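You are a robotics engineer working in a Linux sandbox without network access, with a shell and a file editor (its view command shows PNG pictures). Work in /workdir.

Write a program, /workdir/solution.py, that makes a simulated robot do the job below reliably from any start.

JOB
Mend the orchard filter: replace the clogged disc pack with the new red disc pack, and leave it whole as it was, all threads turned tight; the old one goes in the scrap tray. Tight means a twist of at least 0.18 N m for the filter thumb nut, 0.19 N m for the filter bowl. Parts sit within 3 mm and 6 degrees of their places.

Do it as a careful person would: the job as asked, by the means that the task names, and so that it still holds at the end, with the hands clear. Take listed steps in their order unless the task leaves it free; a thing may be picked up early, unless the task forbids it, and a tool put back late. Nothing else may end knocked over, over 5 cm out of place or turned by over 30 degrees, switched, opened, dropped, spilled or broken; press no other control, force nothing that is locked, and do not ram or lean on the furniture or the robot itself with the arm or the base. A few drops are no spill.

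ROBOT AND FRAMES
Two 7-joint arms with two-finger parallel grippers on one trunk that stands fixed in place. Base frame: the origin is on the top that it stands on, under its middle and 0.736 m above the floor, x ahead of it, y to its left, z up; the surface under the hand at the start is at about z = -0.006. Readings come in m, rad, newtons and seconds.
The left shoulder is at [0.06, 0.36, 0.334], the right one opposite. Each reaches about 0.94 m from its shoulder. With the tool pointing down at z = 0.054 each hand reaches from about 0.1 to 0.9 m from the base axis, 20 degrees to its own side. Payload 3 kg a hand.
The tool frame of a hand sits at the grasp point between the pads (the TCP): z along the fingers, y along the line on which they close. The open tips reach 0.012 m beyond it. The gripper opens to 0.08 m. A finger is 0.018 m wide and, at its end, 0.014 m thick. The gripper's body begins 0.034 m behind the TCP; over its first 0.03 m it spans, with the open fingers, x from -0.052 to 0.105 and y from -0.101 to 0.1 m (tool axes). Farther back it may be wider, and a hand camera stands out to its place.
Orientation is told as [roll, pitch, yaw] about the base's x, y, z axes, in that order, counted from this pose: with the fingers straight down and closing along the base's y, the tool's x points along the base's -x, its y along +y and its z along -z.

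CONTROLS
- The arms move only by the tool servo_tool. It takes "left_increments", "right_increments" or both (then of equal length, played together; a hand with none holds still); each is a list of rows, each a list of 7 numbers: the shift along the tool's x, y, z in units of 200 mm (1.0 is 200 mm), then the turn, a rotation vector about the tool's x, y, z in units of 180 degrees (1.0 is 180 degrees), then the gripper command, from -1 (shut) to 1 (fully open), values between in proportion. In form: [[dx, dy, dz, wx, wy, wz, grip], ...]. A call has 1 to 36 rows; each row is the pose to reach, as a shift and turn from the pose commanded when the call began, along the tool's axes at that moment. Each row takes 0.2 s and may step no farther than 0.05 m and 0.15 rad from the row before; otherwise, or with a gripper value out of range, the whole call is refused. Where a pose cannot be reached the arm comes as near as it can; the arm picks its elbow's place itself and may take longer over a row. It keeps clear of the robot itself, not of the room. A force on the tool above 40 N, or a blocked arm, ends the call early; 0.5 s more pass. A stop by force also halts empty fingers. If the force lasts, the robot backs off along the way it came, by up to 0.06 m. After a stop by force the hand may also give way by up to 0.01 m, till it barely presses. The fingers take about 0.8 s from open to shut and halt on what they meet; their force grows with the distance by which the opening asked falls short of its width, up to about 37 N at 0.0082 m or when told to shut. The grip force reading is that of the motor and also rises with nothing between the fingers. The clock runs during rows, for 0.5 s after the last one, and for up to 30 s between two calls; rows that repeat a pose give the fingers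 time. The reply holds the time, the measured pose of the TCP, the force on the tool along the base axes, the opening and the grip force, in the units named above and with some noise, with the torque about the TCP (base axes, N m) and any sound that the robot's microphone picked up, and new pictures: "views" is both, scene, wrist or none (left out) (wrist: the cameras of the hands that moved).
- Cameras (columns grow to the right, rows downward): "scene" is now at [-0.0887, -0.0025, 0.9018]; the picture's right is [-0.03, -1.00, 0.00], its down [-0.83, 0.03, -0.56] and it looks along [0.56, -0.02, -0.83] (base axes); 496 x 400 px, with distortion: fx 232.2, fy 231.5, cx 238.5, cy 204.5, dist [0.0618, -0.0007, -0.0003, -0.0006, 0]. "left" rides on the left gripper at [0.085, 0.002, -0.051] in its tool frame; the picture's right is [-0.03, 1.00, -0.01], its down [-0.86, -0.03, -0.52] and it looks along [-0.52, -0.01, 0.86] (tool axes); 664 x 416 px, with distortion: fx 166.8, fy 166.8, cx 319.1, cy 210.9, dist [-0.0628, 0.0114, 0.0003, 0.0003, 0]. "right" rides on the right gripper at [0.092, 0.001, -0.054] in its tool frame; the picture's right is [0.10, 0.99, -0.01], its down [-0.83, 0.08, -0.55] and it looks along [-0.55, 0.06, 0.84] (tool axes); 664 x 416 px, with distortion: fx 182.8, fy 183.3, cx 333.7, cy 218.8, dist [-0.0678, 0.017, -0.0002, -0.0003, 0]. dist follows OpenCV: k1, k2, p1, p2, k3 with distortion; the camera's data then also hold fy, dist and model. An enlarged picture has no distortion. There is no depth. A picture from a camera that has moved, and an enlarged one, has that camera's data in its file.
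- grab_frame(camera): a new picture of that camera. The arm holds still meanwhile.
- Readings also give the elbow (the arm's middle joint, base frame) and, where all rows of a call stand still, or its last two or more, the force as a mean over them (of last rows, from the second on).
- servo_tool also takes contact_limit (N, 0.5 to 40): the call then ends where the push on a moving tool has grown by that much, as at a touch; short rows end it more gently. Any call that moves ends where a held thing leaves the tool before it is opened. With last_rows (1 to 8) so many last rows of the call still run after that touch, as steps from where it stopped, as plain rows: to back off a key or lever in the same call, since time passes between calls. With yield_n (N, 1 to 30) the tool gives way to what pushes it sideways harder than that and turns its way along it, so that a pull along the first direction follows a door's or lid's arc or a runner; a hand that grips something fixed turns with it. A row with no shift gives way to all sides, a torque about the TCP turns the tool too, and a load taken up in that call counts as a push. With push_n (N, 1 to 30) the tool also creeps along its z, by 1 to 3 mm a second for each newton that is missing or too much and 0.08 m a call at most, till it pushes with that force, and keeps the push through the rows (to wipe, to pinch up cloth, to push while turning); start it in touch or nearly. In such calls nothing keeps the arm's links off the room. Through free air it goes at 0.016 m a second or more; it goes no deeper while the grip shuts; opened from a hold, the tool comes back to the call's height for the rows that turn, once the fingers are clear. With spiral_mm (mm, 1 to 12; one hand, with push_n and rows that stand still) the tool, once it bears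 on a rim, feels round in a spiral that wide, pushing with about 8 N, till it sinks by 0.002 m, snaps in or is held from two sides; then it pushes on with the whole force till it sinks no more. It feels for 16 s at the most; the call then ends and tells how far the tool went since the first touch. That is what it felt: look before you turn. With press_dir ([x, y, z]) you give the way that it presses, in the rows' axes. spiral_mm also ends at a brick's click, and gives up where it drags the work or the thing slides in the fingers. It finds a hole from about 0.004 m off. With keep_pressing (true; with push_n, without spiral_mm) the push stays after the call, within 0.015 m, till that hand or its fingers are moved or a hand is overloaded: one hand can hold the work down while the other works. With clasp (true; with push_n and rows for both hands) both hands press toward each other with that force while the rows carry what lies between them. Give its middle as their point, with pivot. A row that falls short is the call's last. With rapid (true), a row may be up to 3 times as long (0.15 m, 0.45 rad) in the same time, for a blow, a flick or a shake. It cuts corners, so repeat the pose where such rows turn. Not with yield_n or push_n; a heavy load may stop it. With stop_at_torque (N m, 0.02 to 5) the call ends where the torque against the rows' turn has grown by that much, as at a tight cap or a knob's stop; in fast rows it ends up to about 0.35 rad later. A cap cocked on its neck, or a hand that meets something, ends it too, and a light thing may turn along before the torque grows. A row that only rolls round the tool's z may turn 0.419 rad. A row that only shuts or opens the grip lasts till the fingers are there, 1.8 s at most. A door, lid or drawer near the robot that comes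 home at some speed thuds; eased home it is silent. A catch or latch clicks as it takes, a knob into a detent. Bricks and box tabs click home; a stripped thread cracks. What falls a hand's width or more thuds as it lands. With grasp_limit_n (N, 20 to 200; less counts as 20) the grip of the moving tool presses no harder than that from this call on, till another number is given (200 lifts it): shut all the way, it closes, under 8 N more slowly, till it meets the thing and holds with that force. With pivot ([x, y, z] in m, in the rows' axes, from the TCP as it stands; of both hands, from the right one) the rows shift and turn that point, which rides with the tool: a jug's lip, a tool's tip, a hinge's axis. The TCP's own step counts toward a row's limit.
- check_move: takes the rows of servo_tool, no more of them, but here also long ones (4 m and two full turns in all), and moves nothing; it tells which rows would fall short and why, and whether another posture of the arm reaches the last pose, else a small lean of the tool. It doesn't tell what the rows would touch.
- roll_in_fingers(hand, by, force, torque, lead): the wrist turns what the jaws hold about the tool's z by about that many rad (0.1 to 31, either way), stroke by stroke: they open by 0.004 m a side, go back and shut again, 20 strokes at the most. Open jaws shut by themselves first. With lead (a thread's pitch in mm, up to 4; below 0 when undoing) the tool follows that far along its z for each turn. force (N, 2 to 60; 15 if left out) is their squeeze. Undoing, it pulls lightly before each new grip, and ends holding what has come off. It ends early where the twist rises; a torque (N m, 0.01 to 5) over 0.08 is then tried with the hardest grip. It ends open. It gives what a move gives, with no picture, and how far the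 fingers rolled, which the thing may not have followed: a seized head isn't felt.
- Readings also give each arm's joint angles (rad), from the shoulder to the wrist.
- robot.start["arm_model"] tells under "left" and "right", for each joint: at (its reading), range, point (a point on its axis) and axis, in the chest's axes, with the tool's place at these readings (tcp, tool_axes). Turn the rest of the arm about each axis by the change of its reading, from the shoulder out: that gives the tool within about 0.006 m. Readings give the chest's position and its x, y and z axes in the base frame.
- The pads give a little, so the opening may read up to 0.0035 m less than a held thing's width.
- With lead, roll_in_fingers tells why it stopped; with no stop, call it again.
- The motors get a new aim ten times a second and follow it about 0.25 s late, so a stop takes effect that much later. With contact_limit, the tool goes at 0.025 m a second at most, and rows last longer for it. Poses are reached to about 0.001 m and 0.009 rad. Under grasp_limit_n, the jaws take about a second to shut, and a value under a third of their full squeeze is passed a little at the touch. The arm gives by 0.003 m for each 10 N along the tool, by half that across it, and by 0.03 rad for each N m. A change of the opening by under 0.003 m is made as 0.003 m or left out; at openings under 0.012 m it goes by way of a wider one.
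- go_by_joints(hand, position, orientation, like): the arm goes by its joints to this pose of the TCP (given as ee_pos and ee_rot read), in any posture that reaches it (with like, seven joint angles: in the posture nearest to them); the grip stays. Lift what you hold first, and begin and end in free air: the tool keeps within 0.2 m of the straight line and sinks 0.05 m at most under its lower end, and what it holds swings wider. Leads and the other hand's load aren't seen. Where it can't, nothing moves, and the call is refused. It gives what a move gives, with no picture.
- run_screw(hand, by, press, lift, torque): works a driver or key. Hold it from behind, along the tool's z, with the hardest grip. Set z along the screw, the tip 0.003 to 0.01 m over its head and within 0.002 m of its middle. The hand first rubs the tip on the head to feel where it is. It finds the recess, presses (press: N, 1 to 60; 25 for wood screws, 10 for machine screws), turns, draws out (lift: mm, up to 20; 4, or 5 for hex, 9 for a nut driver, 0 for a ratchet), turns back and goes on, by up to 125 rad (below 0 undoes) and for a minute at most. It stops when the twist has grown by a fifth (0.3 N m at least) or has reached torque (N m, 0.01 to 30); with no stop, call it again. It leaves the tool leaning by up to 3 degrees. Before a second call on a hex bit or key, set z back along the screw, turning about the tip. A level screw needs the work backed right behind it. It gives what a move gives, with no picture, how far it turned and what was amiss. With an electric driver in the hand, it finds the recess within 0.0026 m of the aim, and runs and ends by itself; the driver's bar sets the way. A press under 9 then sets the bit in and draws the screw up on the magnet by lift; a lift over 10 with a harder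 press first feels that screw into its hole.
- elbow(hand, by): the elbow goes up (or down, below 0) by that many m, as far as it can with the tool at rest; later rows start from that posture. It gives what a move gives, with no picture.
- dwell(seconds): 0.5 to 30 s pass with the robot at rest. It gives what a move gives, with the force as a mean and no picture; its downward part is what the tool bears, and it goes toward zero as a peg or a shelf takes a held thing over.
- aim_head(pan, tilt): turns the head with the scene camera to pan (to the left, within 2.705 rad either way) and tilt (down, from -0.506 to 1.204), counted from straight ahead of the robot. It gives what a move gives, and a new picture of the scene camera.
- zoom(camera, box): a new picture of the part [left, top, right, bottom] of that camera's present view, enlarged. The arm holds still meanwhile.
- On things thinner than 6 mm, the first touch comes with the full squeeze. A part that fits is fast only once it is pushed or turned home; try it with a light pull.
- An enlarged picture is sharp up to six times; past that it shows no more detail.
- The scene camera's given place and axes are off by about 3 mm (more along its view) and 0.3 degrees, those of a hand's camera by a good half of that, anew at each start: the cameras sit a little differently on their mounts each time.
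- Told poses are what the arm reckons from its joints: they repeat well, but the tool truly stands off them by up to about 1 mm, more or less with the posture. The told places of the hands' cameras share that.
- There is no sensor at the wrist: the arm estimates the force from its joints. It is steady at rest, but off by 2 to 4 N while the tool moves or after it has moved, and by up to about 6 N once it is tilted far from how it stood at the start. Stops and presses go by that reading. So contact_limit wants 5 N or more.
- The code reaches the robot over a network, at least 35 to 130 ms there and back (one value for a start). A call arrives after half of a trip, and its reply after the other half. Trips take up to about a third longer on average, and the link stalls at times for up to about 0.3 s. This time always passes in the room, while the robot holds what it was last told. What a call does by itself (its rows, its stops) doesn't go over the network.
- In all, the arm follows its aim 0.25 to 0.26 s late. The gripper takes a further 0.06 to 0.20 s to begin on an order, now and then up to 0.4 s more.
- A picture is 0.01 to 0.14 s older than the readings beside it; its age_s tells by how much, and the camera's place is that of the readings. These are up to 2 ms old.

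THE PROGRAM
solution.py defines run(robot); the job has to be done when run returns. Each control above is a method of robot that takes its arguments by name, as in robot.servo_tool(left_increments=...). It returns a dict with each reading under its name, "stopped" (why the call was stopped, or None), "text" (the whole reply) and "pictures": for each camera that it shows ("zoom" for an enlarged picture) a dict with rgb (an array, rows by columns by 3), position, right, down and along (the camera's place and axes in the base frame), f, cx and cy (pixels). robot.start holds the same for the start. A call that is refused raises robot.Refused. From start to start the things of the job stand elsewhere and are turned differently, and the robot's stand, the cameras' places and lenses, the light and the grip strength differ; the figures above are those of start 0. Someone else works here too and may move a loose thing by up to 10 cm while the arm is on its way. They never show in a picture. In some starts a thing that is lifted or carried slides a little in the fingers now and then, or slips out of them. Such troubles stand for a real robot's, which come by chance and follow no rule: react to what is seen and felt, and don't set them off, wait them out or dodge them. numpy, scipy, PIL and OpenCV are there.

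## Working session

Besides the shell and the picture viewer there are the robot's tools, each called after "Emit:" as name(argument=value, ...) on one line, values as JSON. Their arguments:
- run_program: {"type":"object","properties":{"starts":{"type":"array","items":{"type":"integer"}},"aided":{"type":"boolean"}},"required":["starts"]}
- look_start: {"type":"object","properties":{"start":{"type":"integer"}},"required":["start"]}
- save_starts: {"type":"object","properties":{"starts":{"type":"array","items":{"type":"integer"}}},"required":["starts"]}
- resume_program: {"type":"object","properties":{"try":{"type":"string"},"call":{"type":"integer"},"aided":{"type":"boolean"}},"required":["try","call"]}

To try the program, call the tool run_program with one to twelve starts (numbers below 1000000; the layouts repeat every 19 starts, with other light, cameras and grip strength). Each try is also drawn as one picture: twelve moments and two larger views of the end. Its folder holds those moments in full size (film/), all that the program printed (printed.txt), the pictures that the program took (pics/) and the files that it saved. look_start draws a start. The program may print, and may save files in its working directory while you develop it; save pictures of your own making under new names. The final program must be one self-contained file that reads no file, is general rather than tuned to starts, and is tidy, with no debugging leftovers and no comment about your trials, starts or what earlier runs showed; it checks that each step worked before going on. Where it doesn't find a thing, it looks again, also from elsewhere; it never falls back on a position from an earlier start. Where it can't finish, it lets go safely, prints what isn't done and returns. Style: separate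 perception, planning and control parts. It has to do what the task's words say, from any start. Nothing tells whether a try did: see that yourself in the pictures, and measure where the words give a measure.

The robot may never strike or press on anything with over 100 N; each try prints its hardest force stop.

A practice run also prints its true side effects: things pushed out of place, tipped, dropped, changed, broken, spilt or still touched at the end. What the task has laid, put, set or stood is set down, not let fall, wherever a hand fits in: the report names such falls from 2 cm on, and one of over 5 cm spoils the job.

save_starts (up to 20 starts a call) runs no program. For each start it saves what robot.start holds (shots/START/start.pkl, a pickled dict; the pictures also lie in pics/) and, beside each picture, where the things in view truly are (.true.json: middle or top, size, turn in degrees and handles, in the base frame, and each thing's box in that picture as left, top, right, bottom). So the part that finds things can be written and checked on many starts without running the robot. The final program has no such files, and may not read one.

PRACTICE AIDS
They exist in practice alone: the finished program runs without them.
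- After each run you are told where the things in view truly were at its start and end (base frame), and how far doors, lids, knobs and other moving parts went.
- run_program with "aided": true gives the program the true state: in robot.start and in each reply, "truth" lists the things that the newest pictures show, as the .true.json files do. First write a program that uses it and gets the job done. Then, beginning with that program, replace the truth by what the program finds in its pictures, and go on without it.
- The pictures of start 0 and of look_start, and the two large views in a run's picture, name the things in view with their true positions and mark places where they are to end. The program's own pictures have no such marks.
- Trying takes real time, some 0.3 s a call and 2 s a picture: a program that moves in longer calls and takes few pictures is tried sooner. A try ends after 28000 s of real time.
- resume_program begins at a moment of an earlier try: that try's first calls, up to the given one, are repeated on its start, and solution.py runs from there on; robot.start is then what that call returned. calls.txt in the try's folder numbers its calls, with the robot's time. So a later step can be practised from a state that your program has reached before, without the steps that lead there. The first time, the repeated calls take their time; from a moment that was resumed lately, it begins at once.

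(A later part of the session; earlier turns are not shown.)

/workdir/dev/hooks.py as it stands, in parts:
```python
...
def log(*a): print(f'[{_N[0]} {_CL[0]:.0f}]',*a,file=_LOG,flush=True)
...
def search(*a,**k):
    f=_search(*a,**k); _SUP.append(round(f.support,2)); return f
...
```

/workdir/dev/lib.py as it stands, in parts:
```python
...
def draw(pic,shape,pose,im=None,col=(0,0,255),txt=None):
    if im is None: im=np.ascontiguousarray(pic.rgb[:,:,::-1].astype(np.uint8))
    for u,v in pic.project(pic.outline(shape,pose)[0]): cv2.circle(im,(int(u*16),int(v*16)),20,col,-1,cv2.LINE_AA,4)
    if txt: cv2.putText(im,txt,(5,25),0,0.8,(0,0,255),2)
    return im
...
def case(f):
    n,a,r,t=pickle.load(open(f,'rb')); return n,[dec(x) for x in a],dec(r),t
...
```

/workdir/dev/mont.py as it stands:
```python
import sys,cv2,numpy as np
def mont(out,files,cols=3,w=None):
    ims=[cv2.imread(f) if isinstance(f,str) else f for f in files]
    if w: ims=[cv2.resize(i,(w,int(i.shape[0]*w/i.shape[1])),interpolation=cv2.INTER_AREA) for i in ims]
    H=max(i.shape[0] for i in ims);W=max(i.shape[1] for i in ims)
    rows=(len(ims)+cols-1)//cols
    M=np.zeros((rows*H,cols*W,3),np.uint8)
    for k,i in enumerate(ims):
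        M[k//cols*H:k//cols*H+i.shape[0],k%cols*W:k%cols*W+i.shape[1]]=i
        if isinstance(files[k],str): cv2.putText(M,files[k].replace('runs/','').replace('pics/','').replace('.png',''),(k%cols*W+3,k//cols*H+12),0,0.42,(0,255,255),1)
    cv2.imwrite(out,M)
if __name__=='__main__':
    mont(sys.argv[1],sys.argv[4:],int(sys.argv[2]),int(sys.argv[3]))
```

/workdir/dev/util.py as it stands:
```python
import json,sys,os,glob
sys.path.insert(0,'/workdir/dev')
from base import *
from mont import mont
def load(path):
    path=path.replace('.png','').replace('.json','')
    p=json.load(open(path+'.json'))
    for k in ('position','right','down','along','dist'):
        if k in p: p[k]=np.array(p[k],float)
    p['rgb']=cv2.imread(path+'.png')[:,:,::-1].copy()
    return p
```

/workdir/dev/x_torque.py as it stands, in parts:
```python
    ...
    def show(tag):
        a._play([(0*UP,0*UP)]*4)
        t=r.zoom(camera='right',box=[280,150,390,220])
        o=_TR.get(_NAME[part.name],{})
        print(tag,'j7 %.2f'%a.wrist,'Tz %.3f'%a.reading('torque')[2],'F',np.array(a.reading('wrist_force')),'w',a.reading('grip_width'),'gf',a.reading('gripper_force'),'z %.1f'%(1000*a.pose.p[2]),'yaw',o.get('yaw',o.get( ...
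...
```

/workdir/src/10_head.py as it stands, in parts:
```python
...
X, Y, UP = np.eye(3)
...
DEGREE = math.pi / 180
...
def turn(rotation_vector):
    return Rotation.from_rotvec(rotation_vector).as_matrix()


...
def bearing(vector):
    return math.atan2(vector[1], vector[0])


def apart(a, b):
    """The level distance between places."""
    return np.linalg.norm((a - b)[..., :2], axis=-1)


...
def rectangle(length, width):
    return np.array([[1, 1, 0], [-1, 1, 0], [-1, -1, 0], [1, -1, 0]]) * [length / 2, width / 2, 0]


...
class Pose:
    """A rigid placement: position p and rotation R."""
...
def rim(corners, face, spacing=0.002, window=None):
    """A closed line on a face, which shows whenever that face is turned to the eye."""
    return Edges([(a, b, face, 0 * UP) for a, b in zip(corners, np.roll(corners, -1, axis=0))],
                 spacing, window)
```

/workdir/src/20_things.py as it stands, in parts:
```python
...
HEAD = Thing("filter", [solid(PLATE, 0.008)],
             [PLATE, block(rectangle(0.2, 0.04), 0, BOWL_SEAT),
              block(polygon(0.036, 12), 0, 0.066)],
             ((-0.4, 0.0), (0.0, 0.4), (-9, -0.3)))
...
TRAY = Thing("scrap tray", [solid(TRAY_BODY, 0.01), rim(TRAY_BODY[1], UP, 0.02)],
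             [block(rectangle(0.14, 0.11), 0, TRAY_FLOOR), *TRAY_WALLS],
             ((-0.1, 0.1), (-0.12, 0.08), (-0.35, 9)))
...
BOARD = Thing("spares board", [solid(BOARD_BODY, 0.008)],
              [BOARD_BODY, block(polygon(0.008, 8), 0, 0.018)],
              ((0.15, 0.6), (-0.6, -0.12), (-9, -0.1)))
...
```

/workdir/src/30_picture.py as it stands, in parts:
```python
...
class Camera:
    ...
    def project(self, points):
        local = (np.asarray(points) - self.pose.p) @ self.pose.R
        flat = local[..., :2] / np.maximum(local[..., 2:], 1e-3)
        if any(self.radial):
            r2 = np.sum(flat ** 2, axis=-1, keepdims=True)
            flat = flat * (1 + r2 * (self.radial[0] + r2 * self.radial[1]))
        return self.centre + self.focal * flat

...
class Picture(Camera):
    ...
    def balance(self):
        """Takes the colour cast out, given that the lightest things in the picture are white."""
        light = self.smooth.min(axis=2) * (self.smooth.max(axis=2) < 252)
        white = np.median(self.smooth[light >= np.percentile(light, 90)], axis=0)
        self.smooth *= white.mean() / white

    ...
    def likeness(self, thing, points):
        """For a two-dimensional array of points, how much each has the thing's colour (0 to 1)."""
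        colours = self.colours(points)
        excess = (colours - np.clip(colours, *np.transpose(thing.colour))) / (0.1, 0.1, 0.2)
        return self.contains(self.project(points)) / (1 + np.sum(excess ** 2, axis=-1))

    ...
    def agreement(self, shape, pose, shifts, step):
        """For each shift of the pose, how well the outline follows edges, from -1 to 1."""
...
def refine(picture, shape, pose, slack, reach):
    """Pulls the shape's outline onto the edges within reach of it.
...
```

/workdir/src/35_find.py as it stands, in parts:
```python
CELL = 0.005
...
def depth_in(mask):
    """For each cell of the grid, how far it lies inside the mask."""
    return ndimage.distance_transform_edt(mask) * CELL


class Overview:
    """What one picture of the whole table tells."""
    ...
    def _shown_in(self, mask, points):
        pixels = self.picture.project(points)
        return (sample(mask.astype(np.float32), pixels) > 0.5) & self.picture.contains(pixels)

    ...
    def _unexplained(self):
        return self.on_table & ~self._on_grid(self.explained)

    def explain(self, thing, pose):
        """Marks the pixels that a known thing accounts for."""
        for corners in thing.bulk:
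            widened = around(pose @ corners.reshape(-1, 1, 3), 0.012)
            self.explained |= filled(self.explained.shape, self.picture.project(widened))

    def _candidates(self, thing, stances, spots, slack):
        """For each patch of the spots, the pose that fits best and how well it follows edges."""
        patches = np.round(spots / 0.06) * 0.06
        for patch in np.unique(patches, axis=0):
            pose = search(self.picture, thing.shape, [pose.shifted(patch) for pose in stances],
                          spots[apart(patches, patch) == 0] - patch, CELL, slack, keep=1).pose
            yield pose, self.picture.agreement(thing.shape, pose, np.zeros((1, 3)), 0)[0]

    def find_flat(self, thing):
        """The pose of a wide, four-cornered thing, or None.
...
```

```bash
cd /workdir && cat > dev/t19.py <<'E'
exec(open('/workdir/dev/lib.py').read())
ims=[]
for f in sys.argv[1:]:
    n,a,r,t=case(f); pic,table=a; ov=Overview(pic,table)
    im=np.ascontiguousarray(pic.rgb[:,:,::-1].astype(np.uint8)); raw=im.copy()
    im2=im.copy(); im2[ov.bare_pixels]=(im2[ov.bare_pixels]*0.5+[0,0,120]).astype(np.uint8)
    for th,col in ((HEAD,(0,0,255)),(BOARD,(255,0,0)),(TRAY,(255,0,255))):
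        if th is TRAY:
            length, width, height = th.bulk[0][1, 0] * [2, 2, 1]
            alike = ndimage.uniform_filter(pic.likeness(th, ov.ground + height * UP), 19)
            spots = ov.ground[(depth_in(ov._unexplained()) > 0.32 * width) & (alike > 0.35)]
            for u,v in pic.project(spots): cv2.circle(im2,(int(u),int(v)),0,(255,0,0),-1)
        p=ov.find_flat(th); print(f,th.name,p and p.p)
        if p: draw(pic,th.shape,p,im,col); ov.explain(th,p)
    o=t.get('filter scrap'); c=np.array(o['centre'] if o else (0.19,0.13,0)); print(o and (o['centre'],o.get('turn')))
    u,v=pic.project(c).astype(int); s=np.s_[max(0,v-60):v+60,max(0,u-70):u+70]
    ims+=[cv2.resize(x[s],None,fx=3,fy=3,interpolation=cv2.INTER_CUBIC) for x in (raw,im,im2)]
mont('/workdir/my/show.png',ims,3,420)
E
python3 dev/t19.py runs/035_start53/f007_overview.pkl runs/035_start53/f020_overview.pkl; ls runs/035_start50/*overview*; sed -n '/\[2[0-3][0-9] /p' runs/035_start50/dev.log | grep -v PRED | cut -c1-200 | head -40
```

```text
runs/035_start53/f007_overview.pkl filter [0.4069 0.0833 0.    ]
runs/035_start53/f007_overview.pkl spares board [ 0.5677 -0.0871 -0.    ]
runs/035_start53/f007_overview.pkl scrap tray [ 0.1173  0.1288 -0.    ]
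runs/035_start50/f007_overview.pkl
runs/035_start50/f020_overview.pkl
runs/035_start50/f202_overview.pkl
runs/035_start50/f207_overview.pkl
runs/035_start50/f211_overview.pkl
runs/035_start50/f215_overview.pkl
runs/035_start50/f220_overview.pkl
runs/035_start50/f224_overview.pkl
runs/035_start50/f255_overview.pkl
runs/035_start50/f639_overview.pkl
[201 347]    at [ 400. -600.  420.] yaw 0 tilt 0 gaps [170. 170. 170. 170.] q [ 0.3 -0.7 -0.8  2.3 -0.4  1.4 -0.2]
[203 352] elbow     elbow [-0.6 -0.5 -0.   2.3 -0.   1.3 -0.6] None
[205 356]    at [ 563. -252.  260.] yaw 75 tilt 30 gaps [76. 76. 64. 51.] q [-0.1  0.2  0.4  2.  -0.5  1.3 -0.7]
[209 360]    at [565. -15. 260.] yaw 135 tilt 30 gaps [183. 150. 132. 132.] q [ 0.1  0.3  0.7  1.9 -0.8  1.1 -1.1]
[213 364]    at [402. 163. 260.] yaw 165 tilt 30 gaps [211. 206. 197. 197.] q [ 0.3  0.4  0.8  1.9 -0.9  1.1 -1.2]
[216 366] elbow     elbow [ 0.5  0.3  0.7  1.9 -0.9  1.  -1.2] None
[218 368]    at [337.  -2. 260.] yaw 105 tilt 30 gaps [201. 176. 168. 168.] q [ 0.4  0.   0.6  2.2 -0.4  1.3 -0.6]
[222 372]    at [ 355. -257.  328.] yaw 60 tilt 30 gaps [73. 62. 62. 54.] q [ 0.2 -0.5  0.3  2.5 -0.2  1.5 -0.6]
[224 373] TROUBLE the scrap tray is not to be seen
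[224 373] discard
[224 373] pick_up clogged disc pack
[227 380]    at [235. 142. 113.] yaw 15 tilt 30 gaps [100. 100.  77.  77.] q [0.6 0.6 0.6 1.9 0.1 1.1 0.8]
[229 381]    find_loose clogged disc pack [0.87, 0.93] off [-1.4 -2.1 11.7] lean 1.2 ERR [ 0.6 -0.2  0.7] lean 1.2/0 1.3s
[231 386]    at [186. 127.  22.] yaw 75 tilt 20 gaps [  12.   12. -131. -174.] q [ 0.7  0.6  0.6  2.1 -0.4  1.   0.3]
[233 387]    find_loose clogged disc pack [0.83, 0.88] off [-0.2 -0.1 10.9] lean 2.0 ERR [ 0.3 -0.2  0.2] lean 2.0/0 1.3sTraceback (most recent call last):
  File "/workdir/dev/t19.py", line 15, in <module>
    o=t.get('filter scrap'); c=np.array(o['centre'] if o else (0.19,0.13,0)); print(o and (o['centre'],o.get('turn')))
                                        ~^^^^^^^^^^
KeyError: 'centre'
```

View /workdir/my/show.png

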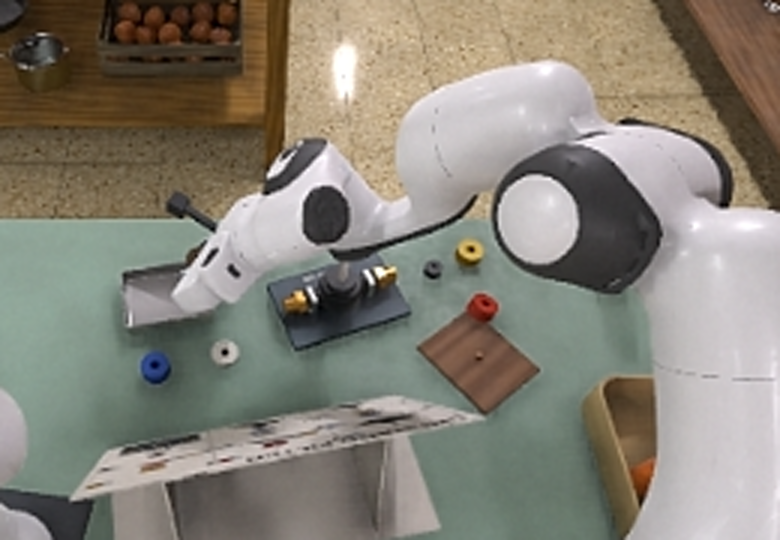

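```bash
cd /workdir && sed -i "s/o\['centre'\] if o else/o['top'] if o else/; s/print(o and (o\['centre'\],o.get('turn')))/print(o and o['top'])/" dev/t19.py && python3 dev/t19.py runs/035_start53/f007_overview.pkl runs/035_start50/f020_overview.pkl runs/035_start50/f202_overview.pkl
```

```text
runs/035_start53/f007_overview.pkl filter [0.4069 0.0833 0.    ]
runs/035_start53/f007_overview.pkl spares board [ 0.5677 -0.0871 -0.    ]
runs/035_start53/f007_overview.pkl scrap tray [ 0.1173  0.1288 -0.    ]
[0.149, 0.143, 0.0]
runs/035_start50/f020_overview.pkl filter [ 0.3278 -0.0572  0.0002]
runs/035_start50/f020_overview.pkl spares board [ 0.5605 -0.0763  0.0002]
runs/035_start50/f020_overview.pkl scrap tray [0.1882 0.1297 0.0002]
[0.194, 0.13, 0.002]
runs/035_start50/f202_overview.pkl filter [ 0.3294 -0.0569 -0.0019]
runs/035_start50/f202_overview.pkl spares board [ 0.562  -0.0764 -0.0019]
runs/035_start50/f202_overview.pkl scrap tray None
[0.194, 0.13, 0.002]
```

View /workdir/my/show.png

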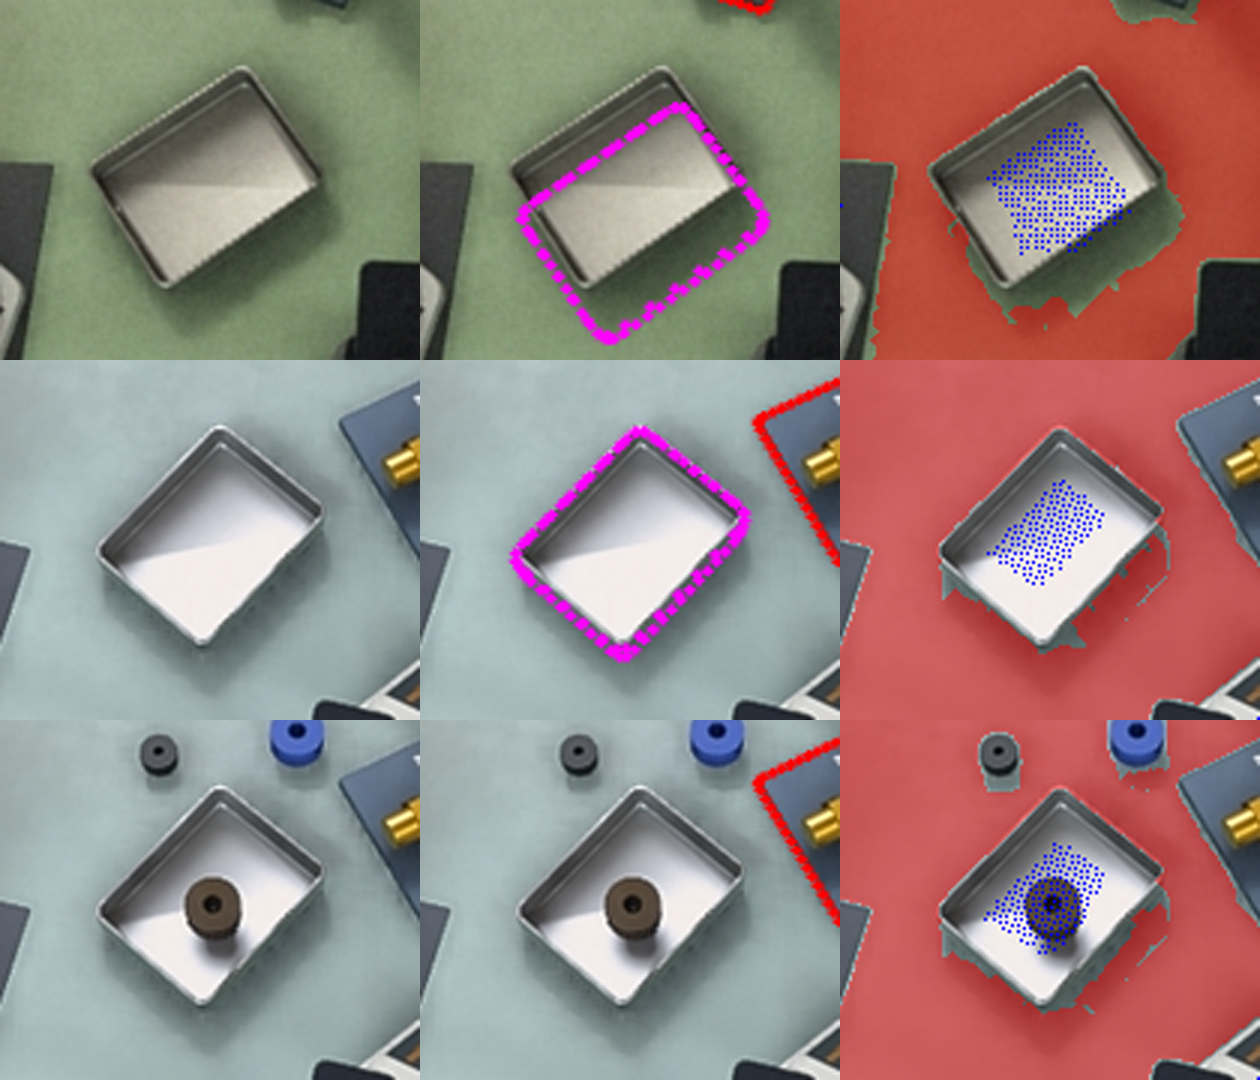

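```bash
cd /workdir && cat dev/t11.py; ls runs/*/*overview.pkl | wc -l; python3 - <<'E'
exec(open('/workdir/dev/lib.py').read())
for f in ('runs/035_start53/f007_overview.pkl','runs/035_start50/f020_overview.pkl','runs/035_start50/f202_overview.pkl'):
    n,a,r,t=case(f); pic,table=a; ov=Overview(pic,table); thing=TRAY
    print(f,t['filter scrap'])
    for th in (HEAD,BOARD): ov.explain(th,ov.find_flat(th))
    length, width, height = thing.bulk[0][1, 0] * [2, 2, 1]
    face = rim(rectangle(0.75 * length, 0.75 * width) + height * UP, UP).points[None]
    border = rim(rectangle(length + 0.06, width + 0.06) + 0.01 * UP, UP).points[None]
    alike = ndimage.uniform_filter(pic.likeness(thing, ov.ground + height * UP), 19)
    spots = ov.ground[(depth_in(ov._unexplained()) > 0.32 * width) & (alike > 0.35)]
    stances = [Pose(R=turn(angle * UP)) for angle in np.arange(0, 180, 5) * DEGREE]
    o=t['filter scrap']; tp=Pose(np.array(o['top'])-0.004*UP,turn(o['yaw']*DEGREE*UP)) if 'yaw' in o else None
    C=list(ov._candidates(thing, stances, spots, (0.01, 0.01, 0, 0, 0, 0.1)))
    if tp: C.append((tp,pic.agreement(thing.shape,tp,np.zeros((1,3)),0)[0]))
    for pose, edges in C:
        inside, outside = (ov._shown_in(ov.bare_pixels, pose @ line).mean() for line in (face, border))
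        colour = np.median(pic.likeness(thing, pose @ face))
        print(np.round(pose.p*1000),'edges %.2f coarse %.2f col %.2f in %.2f out %.2f sup %.2f'%(edges,pic.agreement(thing.shape,pose,np.zeros((1,3)),CELL)[0],colour,inside,outside,refine(pic,thing.shape,pose,(0.01, 0.01, 0, 0, 0, 0.1),0.001).support))
E
```

```text
exec(open('/workdir/dev/lib.py').read().replace("exec(compile(open(_f).read(),","exec(compile(open(_f).read().replace('            if score > least:','            SC.append((score,pose))\\n            if score > least:'),"))
np.set_printoptions(precision=2)
import re
mode=sys.argv[1]
fs=sorted(glob.glob('runs/02[478]_start*/*overview.pkl')+glob.glob('runs/02[0-35]_start[0-2]/*overview.pkl')[:6]+glob.glob('runs/02[0-35]_start15/*overview.pkl')[:3]) if mode=='head' else sorted(glob.glob('runs/02[4-8]_start*/*overview.pkl'))
G={};seen=set();t0=time.time();n0=0
for f in fs:
    n,a,r,t=case(f); pic,table=a
    if (pic.pose.p[2]>0.8)!=(mode=='head'): continue
    s=int(re.search(r'start(\d+)',f)[1]); T={o['name']:o for o in json.load(open(f'shots/{s}/pics/000_scene.true.json'))['things']}; T.update(t)
    if mode=='head': pic.balance()
    else:
        key=(s,*np.round(pic.pose.p/0.03))
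        if key in seen: continue
        seen.add(key)
    ov=Overview(pic,table); n0+=1
    for th,nm in ((HEAD,'filter head'),(TRAY,'scrap tray'),(BOARD,'filter spares board'))[:3 if mode=='head' else 2]:
        o=T.get(nm) or (T.get('filter scrap') if th is TRAY else None)
        if not o: continue
        c=np.array(o.get('centre',o.get('top'))); SC=[]; p=ov.find_flat(th)
        g=max([x for x,q in SC if apart(q.p,c)<0.02],default=0); b=max([x for x,q in SC if apart(q.p,c)>0.05],default=0)
        vis=pic.contains(pic.project(c*LEVEL+polygon(0.08,8))).all()
        G.setdefault(th.name,[]).append((g,b,vis))
        if (p is None and vis) or (p and apart(p.p,c)>0.02): print('BAD',f,th.name,'%.2f %.2f'%(g,b),p and np.round(1000*(p.p-c)[:2]))
for k,v in G.items():
    v=np.array(v); print(k,int(v[:,2].sum()),np.percentile(v[v[:,2]>0,0],[0,5,25,50]),'false',np.percentile(v[:,1],[50,95,100]))
print((time.time()-t0)/n0,'s each')
537
runs/035_start53/f007_overview.pkl {'name': 'filter scrap', 'top': [0.149, 0.143, 0.0], 'size': [0.134, 0.104], 'yaw': 128.0}
[  88. -293.    0.] edges 0.23 coarse 0.23 col 0.31 in 0.13 out 0.20 sup 0.40
[ 127. -335.   -0.] edges 0.20 coarse 0.20 col 0.37 in 0.23 out 0.10 sup 0.32
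[  90. -295.   -0.] edges 0.26 coarse 0.26 col 0.31 in 0.13 out 0.20 sup 0.40
[ 132. -157.   -0.] edges 0.31 coarse 0.31 col 0.99 in 0.00 out 0.46 sup 0.49
[ 128. -152.   -0.] edges 0.32 coarse 0.32 col 0.99 in 0.00 out 0.48 sup 0.46
[129.  82.   0.] edges 0.16 coarse 0.16 col 0.33 in 0.50 out 0.60 sup 0.29
[117. 129.  -0.] edges 0.79 coarse 0.79 col 1.00 in 0.08 out 0.77 sup 0.56
[142. 148.  -0.] edges 0.60 coarse 0.60 col 1.00 in 0.00 out 0.82 sup 0.47
[125. 303.   0.] edges 0.10 coarse 0.10 col 0.42 in 0.38 out 0.48 sup 0.31
[ 205. -457.   -0.] edges 0.13 coarse 0.13 col 1.00 in 0.24 out 0.51 sup 0.24
[ 174. -405.    0.] edges 0.09 coarse 0.09 col 1.00 in 0.34 out 0.22 sup 0.17
[ 190. -215.    0.] edges 0.24 coarse 0.24 col 1.00 in 0.00 out 0.22 sup 0.30
[ 178. -203.    0.] edges 0.26 coarse 0.26 col 0.99 in 0.00 out 0.23 sup 0.34
[180. -99.   0.] edges 0.34 coarse 0.34 col 0.95 in 0.00 out 0.55 sup 0.42
[191. -93.   0.] edges 0.20 coarse 0.20 col 0.97 in 0.00 out 0.58 sup 0.41
[153. 145.  -0.] edges 0.52 coarse 0.52 col 1.00 in 0.00 out 0.84 sup 0.51
[154. 151.   0.] edges 0.49 coarse 0.49 col 1.00 in 0.00 out 0.80 sup 0.52
[ 265. -293.   -0.] edges 0.31 coarse 0.31 col 1.00 in 0.00 out 0.27 sup 0.43
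[ 233. -264.    0.] edges 0.22 coarse 0.22 col 1.00 in 0.00 out 0.24 sup 0.33
[ 229. -175.    0.] edges 0.32 coarse 0.32 col 1.00 in 0.00 out 0.29 sup 0.44
[ 217. -118.   -0.] edges 0.19 coarse 0.19 col 0.98 in 0.13 out 0.43 sup 0.36
[215. -90.  -0.] edges 0.20 coarse 0.20 col 1.00 in 0.24 out 0.52 sup 0.34
[ 325. -392.    0.] edges 0.09 coarse 0.09 col 0.96 in 0.32 out 0.35 sup 0.30
[ 315. -355.    0.] edges 0.30 coarse 0.30 col 0.99 in 0.00 out 0.43 sup 0.53
[ 268. -299.   -0.] edges 0.27 coarse 0.27 col 1.00 in 0.00 out 0.28 sup 0.35
[ 307. -259.    0.] edges 0.25 coarse 0.25 col 1.00 in 0.00 out 0.28 sup 0.46
[ 267. -209.    0.] edges 0.18 coarse 0.18 col 1.00 in 0.00 out 0.28 sup 0.46
[ 268. -147.   -0.] edges 0.09 coarse 0.09 col 0.97 in 0.26 out 0.41 sup 0.31
[ 338. -392.   -0.] edges 0.11 coarse 0.11 col 0.97 in 0.26 out 0.45 sup 0.31
[ 386. -347.    0.] edges 0.21 coarse 0.21 col 1.00 in 0.00 out 0.40 sup 0.51
[ 356. -285.    0.] edges 0.36 coarse 0.36 col 1.00 in 0.00 out 0.34 sup 0.58
[ 340. -268.   -0.] edges 0.28 coarse 0.28 col 1.00 in 0.00 out 0.34 sup 0.48
[ 425. -400.    0.] edges 0.17 coarse 0.17 col 1.00 in 0.14 out 0.36 sup 0.42
[ 422. -354.    0.] edges 0.19 coarse 0.19 col 1.00 in 0.09 out 0.28 sup 0.36
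[ 387. -320.    0.] edges 0.22 coarse 0.22 col 1.00 in 0.00 out 0.45 sup 0.53
[ 507. -518.   -0.] edges 0.26 coarse 0.26 col 0.05 in 0.00 out 0.23 sup 0.49
[ 509. -459.    0.] edges 0.17 coarse 0.17 col 0.59 in 0.00 out 0.21 sup 0.47
[ 450. -415.   -0.] edges 0.23 coarse 0.23 col 1.00 in 0.00 out 0.28 sup 0.54
[ 456. -382.    0.] edges 0.18 coarse 0.18 col 1.00 in 0.20 out 0.37 sup 0.41
[ 549. -524.   -0.] edges 0.29 coarse 0.29 col 0.07 in 0.00 out 0.04 sup 0.54
[ 520. -493.   -0.] edges 0.20 coarse 0.20 col 0.74 in 0.00 out 0.09 sup 0.57
[ 520. -444.    0.] edges 0.14 coarse 0.14 col 0.08 in 0.00 out 0.22 sup 0.44
[149. 143.  -4.] edges 0.66 coarse 0.66 col 1.00 in 0.00 out 0.82 sup 0.55
runs/035_start50/f020_overview.pkl {'name': 'filter scrap', 'top': [0.194, 0.13, 0.002], 'size': [0.134, 0.104], 'yaw': 152.0}
[  35. -151.    0.] edges 0.15 coarse 0.15 col 1.00 in 0.30 out 0.34 sup 0.28
[ 9. 19.  0.] edges 0.19 coarse 0.19 col 0.21 in 0.29 out 0.73 sup 0.26
[  36. -153.    0.] edges 0.22 coarse 0.22 col 1.00 in 0.30 out 0.33 sup 0.27
[  60. -149.    0.] edges 0.33 coarse 0.33 col 1.00 in 0.00 out 0.39 sup 0.45
[ 85. -92.   0.] edges 0.22 coarse 0.22 col 1.00 in 0.00 out 0.41 sup 0.41
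[ 122. -333.    0.] edges 0.30 coarse 0.30 col 0.97 in 0.22 out 0.08 sup 0.42
[ 115. -297.    0.] edges 0.33 coarse 0.33 col 1.00 in 0.11 out 0.14 sup 0.41
[ 151. -216.    0.] edges 0.18 coarse 0.18 col 1.00 in 0.00 out 0.18 sup 0.34
[ 100. -183.    0.] edges 0.22 coarse 0.22 col 1.00 in 0.00 out 0.19 sup 0.36
[  91. -112.    0.] edges 0.35 coarse 0.35 col 1.00 in 0.00 out 0.15 sup 0.46
[148. -83.   0.] edges 0.30 coarse 0.30 col 1.00 in 0.31 out 0.27 sup 0.36
[ 198. -411.    0.] edges 0.25 coarse 0.25 col 1.00 in 0.34 out 0.11 sup 0.29
[ 200. -274.    0.] edges 0.25 coarse 0.25 col 1.00 in 0.13 out 0.09 sup 0.33
[ 156. -225.    0.] edges 0.24 coarse 0.24 col 1.00 in 0.00 out 0.18 sup 0.31
[ 169. -181.    0.] edges 0.21 coarse 0.21 col 1.00 in 0.00 out 0.21 sup 0.38
[ 196. -119.    0.] edges 0.24 coarse 0.24 col 1.00 in 0.32 out 0.14 sup 0.45
[160. -91.   0.] edges 0.19 coarse 0.19 col 1.00 in 0.32 out 0.24 sup 0.36
[188. 130.   0.] edges 0.60 coarse 0.60 col 1.00 in 0.00 out 1.00 sup 0.54
[185. 149.   0.] edges 0.40 coarse 0.40 col 1.00 in 0.12 out 0.94 sup 0.32
[ 229. -454.    0.] edges 0.24 coarse 0.24 col 1.00 in 0.07 out 0.37 sup 0.26
[ 229. -454.    0.] edges 0.25 coarse 0.25 col 1.00 in 0.07 out 0.36 sup 0.26
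[ 267. -335.    0.] edges 0.15 coarse 0.15 col 1.00 in 0.31 out 0.14 sup 0.32
[ 235. -283.    0.] edges 0.33 coarse 0.33 col 1.00 in 0.00 out 0.13 sup 0.44
[ 212. -270.    0.] edges 0.24 coarse 0.24 col 1.00 in 0.00 out 0.12 sup 0.37
[ 245. -159.    0.] edges 0.32 coarse 0.32 col 1.00 in 0.26 out 0.11 sup 0.48
[ 214. -134.    0.] edges 0.21 coarse 0.21 col 1.00 in 0.31 out 0.11 sup 0.51
[208. 119.   0.] edges 0.34 coarse 0.34 col 0.92 in 0.02 out 0.89 sup 0.47
[207. 148.   0.] edges 0.25 coarse 0.25 col 1.00 in 0.28 out 0.96 sup 0.27
[ 296. -360.    0.] edges 0.15 coarse 0.15 col 1.00 in 0.38 out 0.23 sup 0.33
[ 271. -310.    0.] edges 0.28 coarse 0.28 col 1.00 in 0.00 out 0.21 sup 0.45
[ 320. -270.    0.] edges 0.24 coarse 0.24 col 1.00 in 0.00 out 0.23 sup 0.40
[ 273. -210.    0.] edges 0.21 coarse 0.21 col 1.00 in 0.00 out 0.16 sup 0.43
[ 385. -397.    0.] edges 0.18 coarse 0.18 col 1.00 in 0.24 out 0.37 sup 0.39
[ 380. -333.    0.] edges 0.32 coarse 0.32 col 1.00 in 0.00 out 0.42 sup 0.48
[ 379. -332.    0.] edges 0.30 coarse 0.30 col 1.00 in 0.00 out 0.42 sup 0.48
[ 329. -257.    0.] edges 0.19 coarse 0.19 col 1.00 in 0.00 out 0.25 sup 0.45
[ 406. -515.    0.] edges 0.21 coarse 0.21 col 0.47 in 0.36 out 0.35 sup 0.40
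[ 436. -505.    0.] edges 0.23 coarse 0.23 col 0.19 in 0.00 out 0.33 sup 0.46
[ 398. -391.    0.] edges 0.20 coarse 0.20 col 1.00 in 0.12 out 0.32 sup 0.43
[ 394. -378.    0.] edges 0.18 coarse 0.18 col 1.00 in 0.07 out 0.34 sup 0.47
[ 411. -313.    0.] edges 0.23 coarse 0.23 col 1.00 in 0.26 out 0.33 sup 0.39
[ 391. -271.    0.] edges 0.11 coarse 0.11 col 1.00 in 0.38 out 0.41 sup 0.25
[ 480. -515.    0.] edges 0.24 coarse 0.24 col 0.03 in 0.00 out 0.06 sup 0.35
[ 475. -506.    0.] edges 0.20 coarse 0.20 col 0.10 in 0.00 out 0.09 sup 0.39
[ 494. -437.    0.] edges 0.19 coarse 0.19 col 0.24 in 0.00 out 0.18 sup 0.42
[ 509. -389.    0.] edges 0.22 coarse 0.22 col 0.41 in 0.14 out 0.37 sup 0.34
[ 513. -468.    0.] edges 0.16 coarse 0.16 col 0.21 in 0.00 out 0.00 sup 0.45
[ 535. -367.    0.] edges 0.26 coarse 0.26 col 0.34 in 0.36 out 0.41 sup 0.31
[194. 130.  -2.] edges 0.66 coarse 0.66 col 1.00 in 0.00 out 1.00 sup 0.59
runs/035_start50/f202_overview.pkl {'name': 'filter scrap', 'top': [0.194, 0.13, 0.002], 'size': [0.134, 0.104], 'yaw': 152.0}
[  34. -150.   -2.] edges 0.15 coarse 0.15 col 1.00 in 0.30 out 0.33 sup 0.27
[10. 19. -2.] edges 0.19 coarse 0.19 col 0.23 in 0.28 out 0.74 sup 0.27
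[  74. -160.   -2.] edges 0.17 coarse 0.17 col 1.00 in 0.00 out 0.42 sup 0.30
[  63. -148.   -2.] edges 0.34 coarse 0.34 col 1.00 in 0.00 out 0.39 sup 0.47
[ 85. -92.  -2.] edges 0.23 coarse 0.23 col 1.00 in 0.00 out 0.41 sup 0.42
[ 150. -473.   -2.] edges 0.25 coarse 0.25 col 1.00 in 0.00 out 0.49 sup 0.23
[ 134. -440.   -2.] edges 0.19 coarse 0.19 col 1.00 in 0.23 out 0.46 sup 0.26
[ 120. -300.   -2.] edges 0.22 coarse 0.22 col 1.00 in 0.24 out 0.38 sup 0.37
[ 146. -213.   -2.] edges 0.23 coarse 0.23 col 1.00 in 0.00 out 0.18 sup 0.38
[ 101. -183.   -2.] edges 0.24 coarse 0.24 col 1.00 in 0.00 out 0.19 sup 0.35
[  92. -112.   -2.] edges 0.34 coarse 0.34 col 1.00 in 0.00 out 0.15 sup 0.46
[149. -83.  -2.] edges 0.32 coarse 0.32 col 1.00 in 0.32 out 0.27 sup 0.40
[ 152. -472.   -2.] edges 0.21 coarse 0.21 col 1.00 in 0.00 out 0.49 sup 0.21
[ 156. -438.   -2.] edges 0.11 coarse 0.11 col 1.00 in 0.37 out 0.53 sup 0.10
[ 201. -275.   -2.] edges 0.25 coarse 0.25 col 1.00 in 0.13 out 0.21 sup 0.33
[ 158. -222.   -2.] edges 0.20 coarse 0.20 col 1.00 in 0.00 out 0.18 sup 0.35
[ 153. -187.   -2.] edges 0.20 coarse 0.20 col 1.00 in 0.00 out 0.17 sup 0.36
[ 196. -119.   -2.] edges 0.26 coarse 0.26 col 1.00 in 0.32 out 0.15 sup 0.47
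[154. -85.  -2.] edges 0.30 coarse 0.30 col 1.00 in 0.32 out 0.24 sup 0.36
[161. 115.  -2.] edges 0.72 coarse 0.72 col 0.78 in 0.50 out 0.82 sup 0.52
[191. 151.  -2.] edges 0.38 coarse 0.38 col 1.00 in 0.25 out 0.78 sup 0.35
[ 264. -337.   -2.] edges 0.14 coarse 0.14 col 1.00 in 0.26 out 0.30 sup 0.35
[ 251. -294.   -2.] edges 0.29 coarse 0.29 col 1.00 in 0.00 out 0.24 sup 0.39
[ 212. -267.   -2.] edges 0.28 coarse 0.28 col 1.00 in 0.00 out 0.18 sup 0.34
[ 245. -158.   -2.] edges 0.33 coarse 0.33 col 1.00 in 0.28 out 0.11 sup 0.45
[ 214. -134.   -2.] edges 0.23 coarse 0.23 col 1.00 in 0.31 out 0.11 sup 0.51
[208. 120.  -2.] edges 0.33 coarse 0.33 col 0.94 in 0.00 out 0.87 sup 0.46
[209. 156.  -2.] edges 0.18 coarse 0.18 col 1.00 in 0.24 out 0.80 sup 0.24
[ 311. -350.   -2.] edges 0.10 coarse 0.10 col 1.00 in 0.09 out 0.39 sup 0.40
[ 272. -311.   -2.] edges 0.28 coarse 0.28 col 1.00 in 0.00 out 0.31 sup 0.45
[ 269. -229.   -2.] edges 0.25 coarse 0.25 col 1.00 in 0.00 out 0.13 sup 0.47
[ 280. -186.   -2.] edges 0.23 coarse 0.23 col 1.00 in 0.19 out 0.16 sup 0.45
[ 386. -398.   -2.] edges 0.17 coarse 0.17 col 1.00 in 0.24 out 0.37 sup 0.34
[ 381. -334.   -2.] edges 0.32 coarse 0.32 col 1.00 in 0.00 out 0.42 sup 0.47
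[ 378. -324.   -2.] edges 0.23 coarse 0.23 col 1.00 in 0.00 out 0.42 sup 0.51
[ 335. -259.   -2.] edges 0.19 coarse 0.19 col 1.00 in 0.00 out 0.26 sup 0.34
[ 410. -514.   -2.] edges 0.23 coarse 0.23 col 0.84 in 0.36 out 0.40 sup 0.36
[ 417. -510.   -2.] edges 0.23 coarse 0.23 col 1.00 in 0.26 out 0.37 sup 0.48
[ 400. -393.   -2.] edges 0.20 coarse 0.20 col 1.00 in 0.12 out 0.32 sup 0.42
[ 396. -379.   -2.] edges 0.17 coarse 0.17 col 1.00 in 0.05 out 0.34 sup 0.44
[ 409. -312.   -2.] edges 0.24 coarse 0.24 col 1.00 in 0.22 out 0.33 sup 0.41
[ 392. -272.   -2.] edges 0.11 coarse 0.11 col 1.00 in 0.38 out 0.40 sup 0.25
[ 452. -519.   -2.] edges 0.25 coarse 0.25 col 0.18 in 0.00 out 0.28 sup 0.41
[ 475. -508.   -2.] edges 0.25 coarse 0.25 col 0.14 in 0.00 out 0.11 sup 0.43
[ 509. -390.   -2.] edges 0.20 coarse 0.20 col 0.67 in 0.17 out 0.35 sup 0.34
[ 511. -389.   -2.] edges 0.22 coarse 0.22 col 0.38 in 0.16 out 0.37 sup 0.31
[ 515. -459.   -2.] edges 0.18 coarse 0.18 col 0.20 in 0.00 out 0.03 sup 0.36
[ 529. -370.   -2.] edges 0.27 coarse 0.27 col 0.35 in 0.35 out 0.37 sup 0.32
[194. 130.  -2.] edges 0.66 coarse 0.66 col 1.00 in 0.00 out 0.99 sup 0.63
```

```bash
cd /workdir && cat > dev/t20.py <<'E'
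exec(open('/workdir/dev/lib.py').read())
import re
D=[];seen={}
for f in sorted(glob.glob('runs/*/*overview.pkl')):
    try: n,a,r,t=case(f)
    except Exception as e: continue
    pic,table=a
    if pic.pose.p[2]<0.8 or 'filter scrap' not in t: continue
    s=int(re.search(r'start(\d+)',f)[1]); k=int(re.search(r'/f(\d+)',f)[1])
    key=(s,0 if k<12 else 1 if k<40 else 2 if k<450 else 3)
    seen[key]=f
pickle.dump(sorted(seen.values()),open('my/heads.pkl','wb')); print(len(seen),len({k[0] for k in seen}))
ims=[]
for key,f in sorted(seen.items()):
    if key[1]!=1: continue
    n,a,r,t=case(f); pic,table=a; pic.balance(); ov=Overview(pic,table)
    tone=np.log(pic.smooth+5); hue=tone-tone.mean(2,keepdims=True); h=np.median(hue[ov.bare_pixels],axis=0)
    g=np.clip(hue@h/(h@h),0,1)
    u,v=pic.project(np.array(t['filter scrap']['top'])).astype(int); s=np.s_[max(0,v-45):v+45,max(0,u-45):u+45]
    im=np.hstack([pic.rgb[s][:,:,::-1],np.dstack([g[s]*255]*3)]).astype(np.uint8); im=np.ascontiguousarray(im)
    cv2.putText(im,'%d %.2f'%(key[0],np.linalg.norm(h)),(2,10),0,0.35,(0,0,255),1); ims.append(im)
mont('/workdir/my/show.png',ims,6,230)
E
python3 dev/t20.py
```

```text
167 49
```

View /workdir/my/show.png

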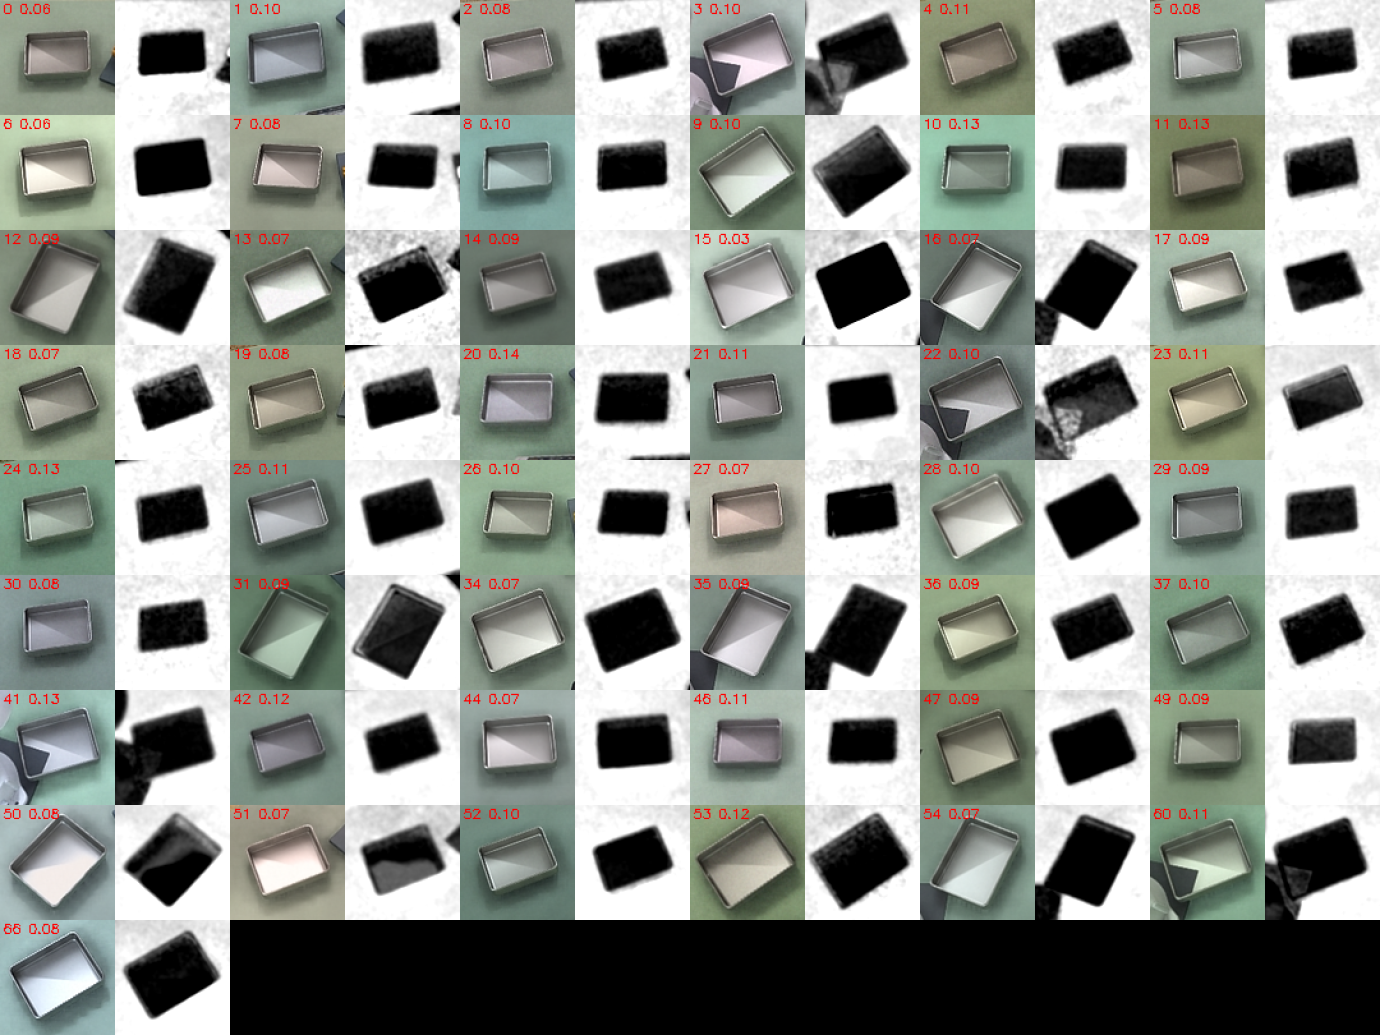

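```bash
cd /workdir && cat > dev/t21.py <<'E'
exec(open('/workdir/dev/lib.py').read())
import re,copy
np.set_printoptions(precision=2)
def sil(pic,bare,scale):
    q=copy.copy(pic); green=np.log(pic.smooth+5)@np.float32([-1,2,-1])
    share=np.clip(1.15+(green-np.median(green[bare]))/scale,0,1)
    q.rgb=q.smooth=np.dstack([100+150*share]*3).astype(np.float32); q._directions={}; return q
def cands(ov,pic2,thing):
    pic=ov.picture
    length, width, height = thing.bulk[0][1, 0] * [2, 2, 1]
    face = rim(rectangle(0.75 * length, 0.75 * width) + height * UP, UP).points[None]
    border = rim(rectangle(length + 0.06, width + 0.06) + 0.01 * UP, UP).points[None]
    alike = ndimage.uniform_filter(pic.likeness(thing, ov.ground + height * UP), 19)
    spots = ov.ground[(depth_in(ov._unexplained()) > 0.32 * width) & (alike > 0.35)]
    stances = [Pose(R=turn(angle * UP)) for angle in np.arange(0, 180, 5) * DEGREE]
    ov.picture=pic2; C=list(ov._candidates(thing, stances, spots, (0.01, 0.01, 0, 0, 0, 0.1))); ov.picture=pic
    out=[]
    for pose, edges in C:
        inside, outside = (ov._shown_in(ov.bare_pixels, pose @ line).mean() for line in (face, border))
        out.append((edges*np.median(pic.likeness(thing, pose @ face))*max(0,outside-inside),pose))
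    return out
mode=sys.argv[1]; fs=pickle.load(open('my/heads.pkl','rb'))[::int(sys.argv[2])]+['runs/035_start53/f007_overview.pkl','runs/035_start50/f202_overview.pkl']
G={}
for f in fs:
    n,a,r,t=case(f); pic,table=a; pic.balance(); ov=Overview(pic,table)
    s=int(re.search(r'start(\d+)',f)[1]); T={o['name']:o for o in json.load(open(f'shots/{s}/pics/000_scene.true.json'))['things']}; T.update(t)
    p2=pic if mode=='old' else sil(pic,ov.bare_pixels,float(mode))
    for th,nm in ((HEAD,'filter head'),(BOARD,'filter spares board'),(TRAY,'filter scrap')):
        SC=cands(ov,p2,th); sc,p=max(SC,key=lambda e:e[0],default=(0,None))
        if sc>0.3: ov.explain(th,p)
        o=T.get(nm)
        if not o: continue
        c=np.array(o.get('centre',o.get('top')))
        g=max([x for x,q in SC if apart(q.p,c)<0.012],default=0); b=max([x for x,q in SC if apart(q.p,c)>0.02],default=0); far=max([x for x,q in SC if apart(q.p,c)>0.08],default=0)
        e=1000*apart(p.p,c) if p else 999; da=abs(math.remainder(bearing(p.R[:,0])/DEGREE-o['yaw'],180)) if p else 99
        G.setdefault(th.name,[]).append((g,b,far,e,da))
        if sc<0.35 or e>12: print('BAD',f,th.name,'%.2f %.2f err %.0f'%(g,b,e))
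for k,v in G.items():
    v=np.array(v); print(mode,k,len(v),'true',np.percentile(v[:,0],[0,5,50]),'near',np.percentile(v[:,1],[50,95,100]),'far',np.percentile(v[:,2],[50,95,100]),'err',np.percentile(v[:,3],[50,90,100]),'ang',np.percentile(v[:,4],[50,100]))
E
export OMP_NUM_THREADS=1; (timeout 560 python3 dev/t21.py old 3 > my/o1.txt &  timeout 560 python3 dev/t21.py 0.15 3 > my/o2.txt; wait); cat my/o1.txt my/o2.txt
```

```text
BAD runs/028_start19/f007_overview.pkl scrap tray 0.00 0.40 err 13
BAD runs/028_start26/f007_overview.pkl spares board 0.00 0.14 err 13
BAD runs/028_start26/f007_overview.pkl scrap tray 0.00 0.40 err 17
BAD runs/028_start28/f007_overview.pkl scrap tray 0.55 0.17 err 18
BAD runs/032_start60/f215_overview.pkl spares board 0.00 0.44 err 13
BAD runs/035_start47/f020_overview.pkl scrap tray 0.00 0.18 err 12
BAD runs/035_start53/f206_overview.pkl scrap tray 0.48 0.59 err 36
BAD runs/035_start50/f202_overview.pkl scrap tray 0.00 0.20 err 17
old filter 58 true [0.49 0.5  0.64] near [0.18 0.39 0.47] far [0.13 0.21 0.25] err [ 3.84  6.74 11.02] ang [0.31 1.07]
old spares board 54 true [0.   0.55 0.76] near [0.24 0.46 0.56] far [0.15 0.24 0.26] err [ 3.94  8.44 12.75] ang [0.29 1.33]
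old scrap tray 58 true [0.   0.   0.57] near [0.22 0.4  0.59] far [0.2  0.27 0.32] err [ 4.18 12.04 35.81] ang [0.41 7.12]
BAD runs/024_start8/f186_overview.pkl filter 0.35 0.12 err 13
BAD runs/027_start13/f007_overview.pkl filter 0.00 0.25 err 12
BAD runs/027_start17/f020_overview.pkl filter 0.55 0.17 err 13
BAD runs/027_start3/f007_overview.pkl filter 0.38 0.20 err 13
BAD runs/028_start22/f007_overview.pkl spares board 0.00 0.10 err 38
BAD runs/028_start26/f007_overview.pkl spares board 0.58 0.15 err 12
BAD runs/028_start26/f007_overview.pkl scrap tray 0.46 0.26 err 13
BAD runs/032_start49/f197_overview.pkl filter 0.00 0.20 err 15
BAD runs/032_start52/f007_overview.pkl filter 0.00 0.22 err 13
BAD runs/032_start60/f215_overview.pkl spares board 0.00 0.21 err 16
BAD runs/032_start60/f215_overview.pkl scrap tray 0.32 0.14 err 5
BAD runs/035_start27/f186_overview.pkl spares board 0.00 0.12 err 503
BAD runs/035_start30/f020_overview.pkl filter 0.00 0.12 err 12
BAD runs/035_start35/f007_overview.pkl spares board 0.00 0.12 err 34
BAD runs/035_start35/f652_overview.pkl spares board 0.00 0.13 err 572
BAD runs/035_start50/f007_overview.pkl filter 0.00 0.25 err 12
0.15 filter 58 true [0.  0.  0.6] near [0.17 0.37 0.46] far [0.12 0.18 0.19] err [ 8.35 12.2  14.7 ] ang [0.36 2.32]
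0.15 spares board 54 true [0.   0.   0.69] near [0.17 0.32 0.44] far [0.11 0.16 0.17] err [  8.02  12.21 572.43] ang [ 0.52 72.56]
0.15 scrap tray 58 true [0.32 0.4  0.68] near [0.21 0.31 0.43] far [0.2  0.25 0.27] err [ 3.64  6.94 13.04] ang [0.41 1.5 ]
```

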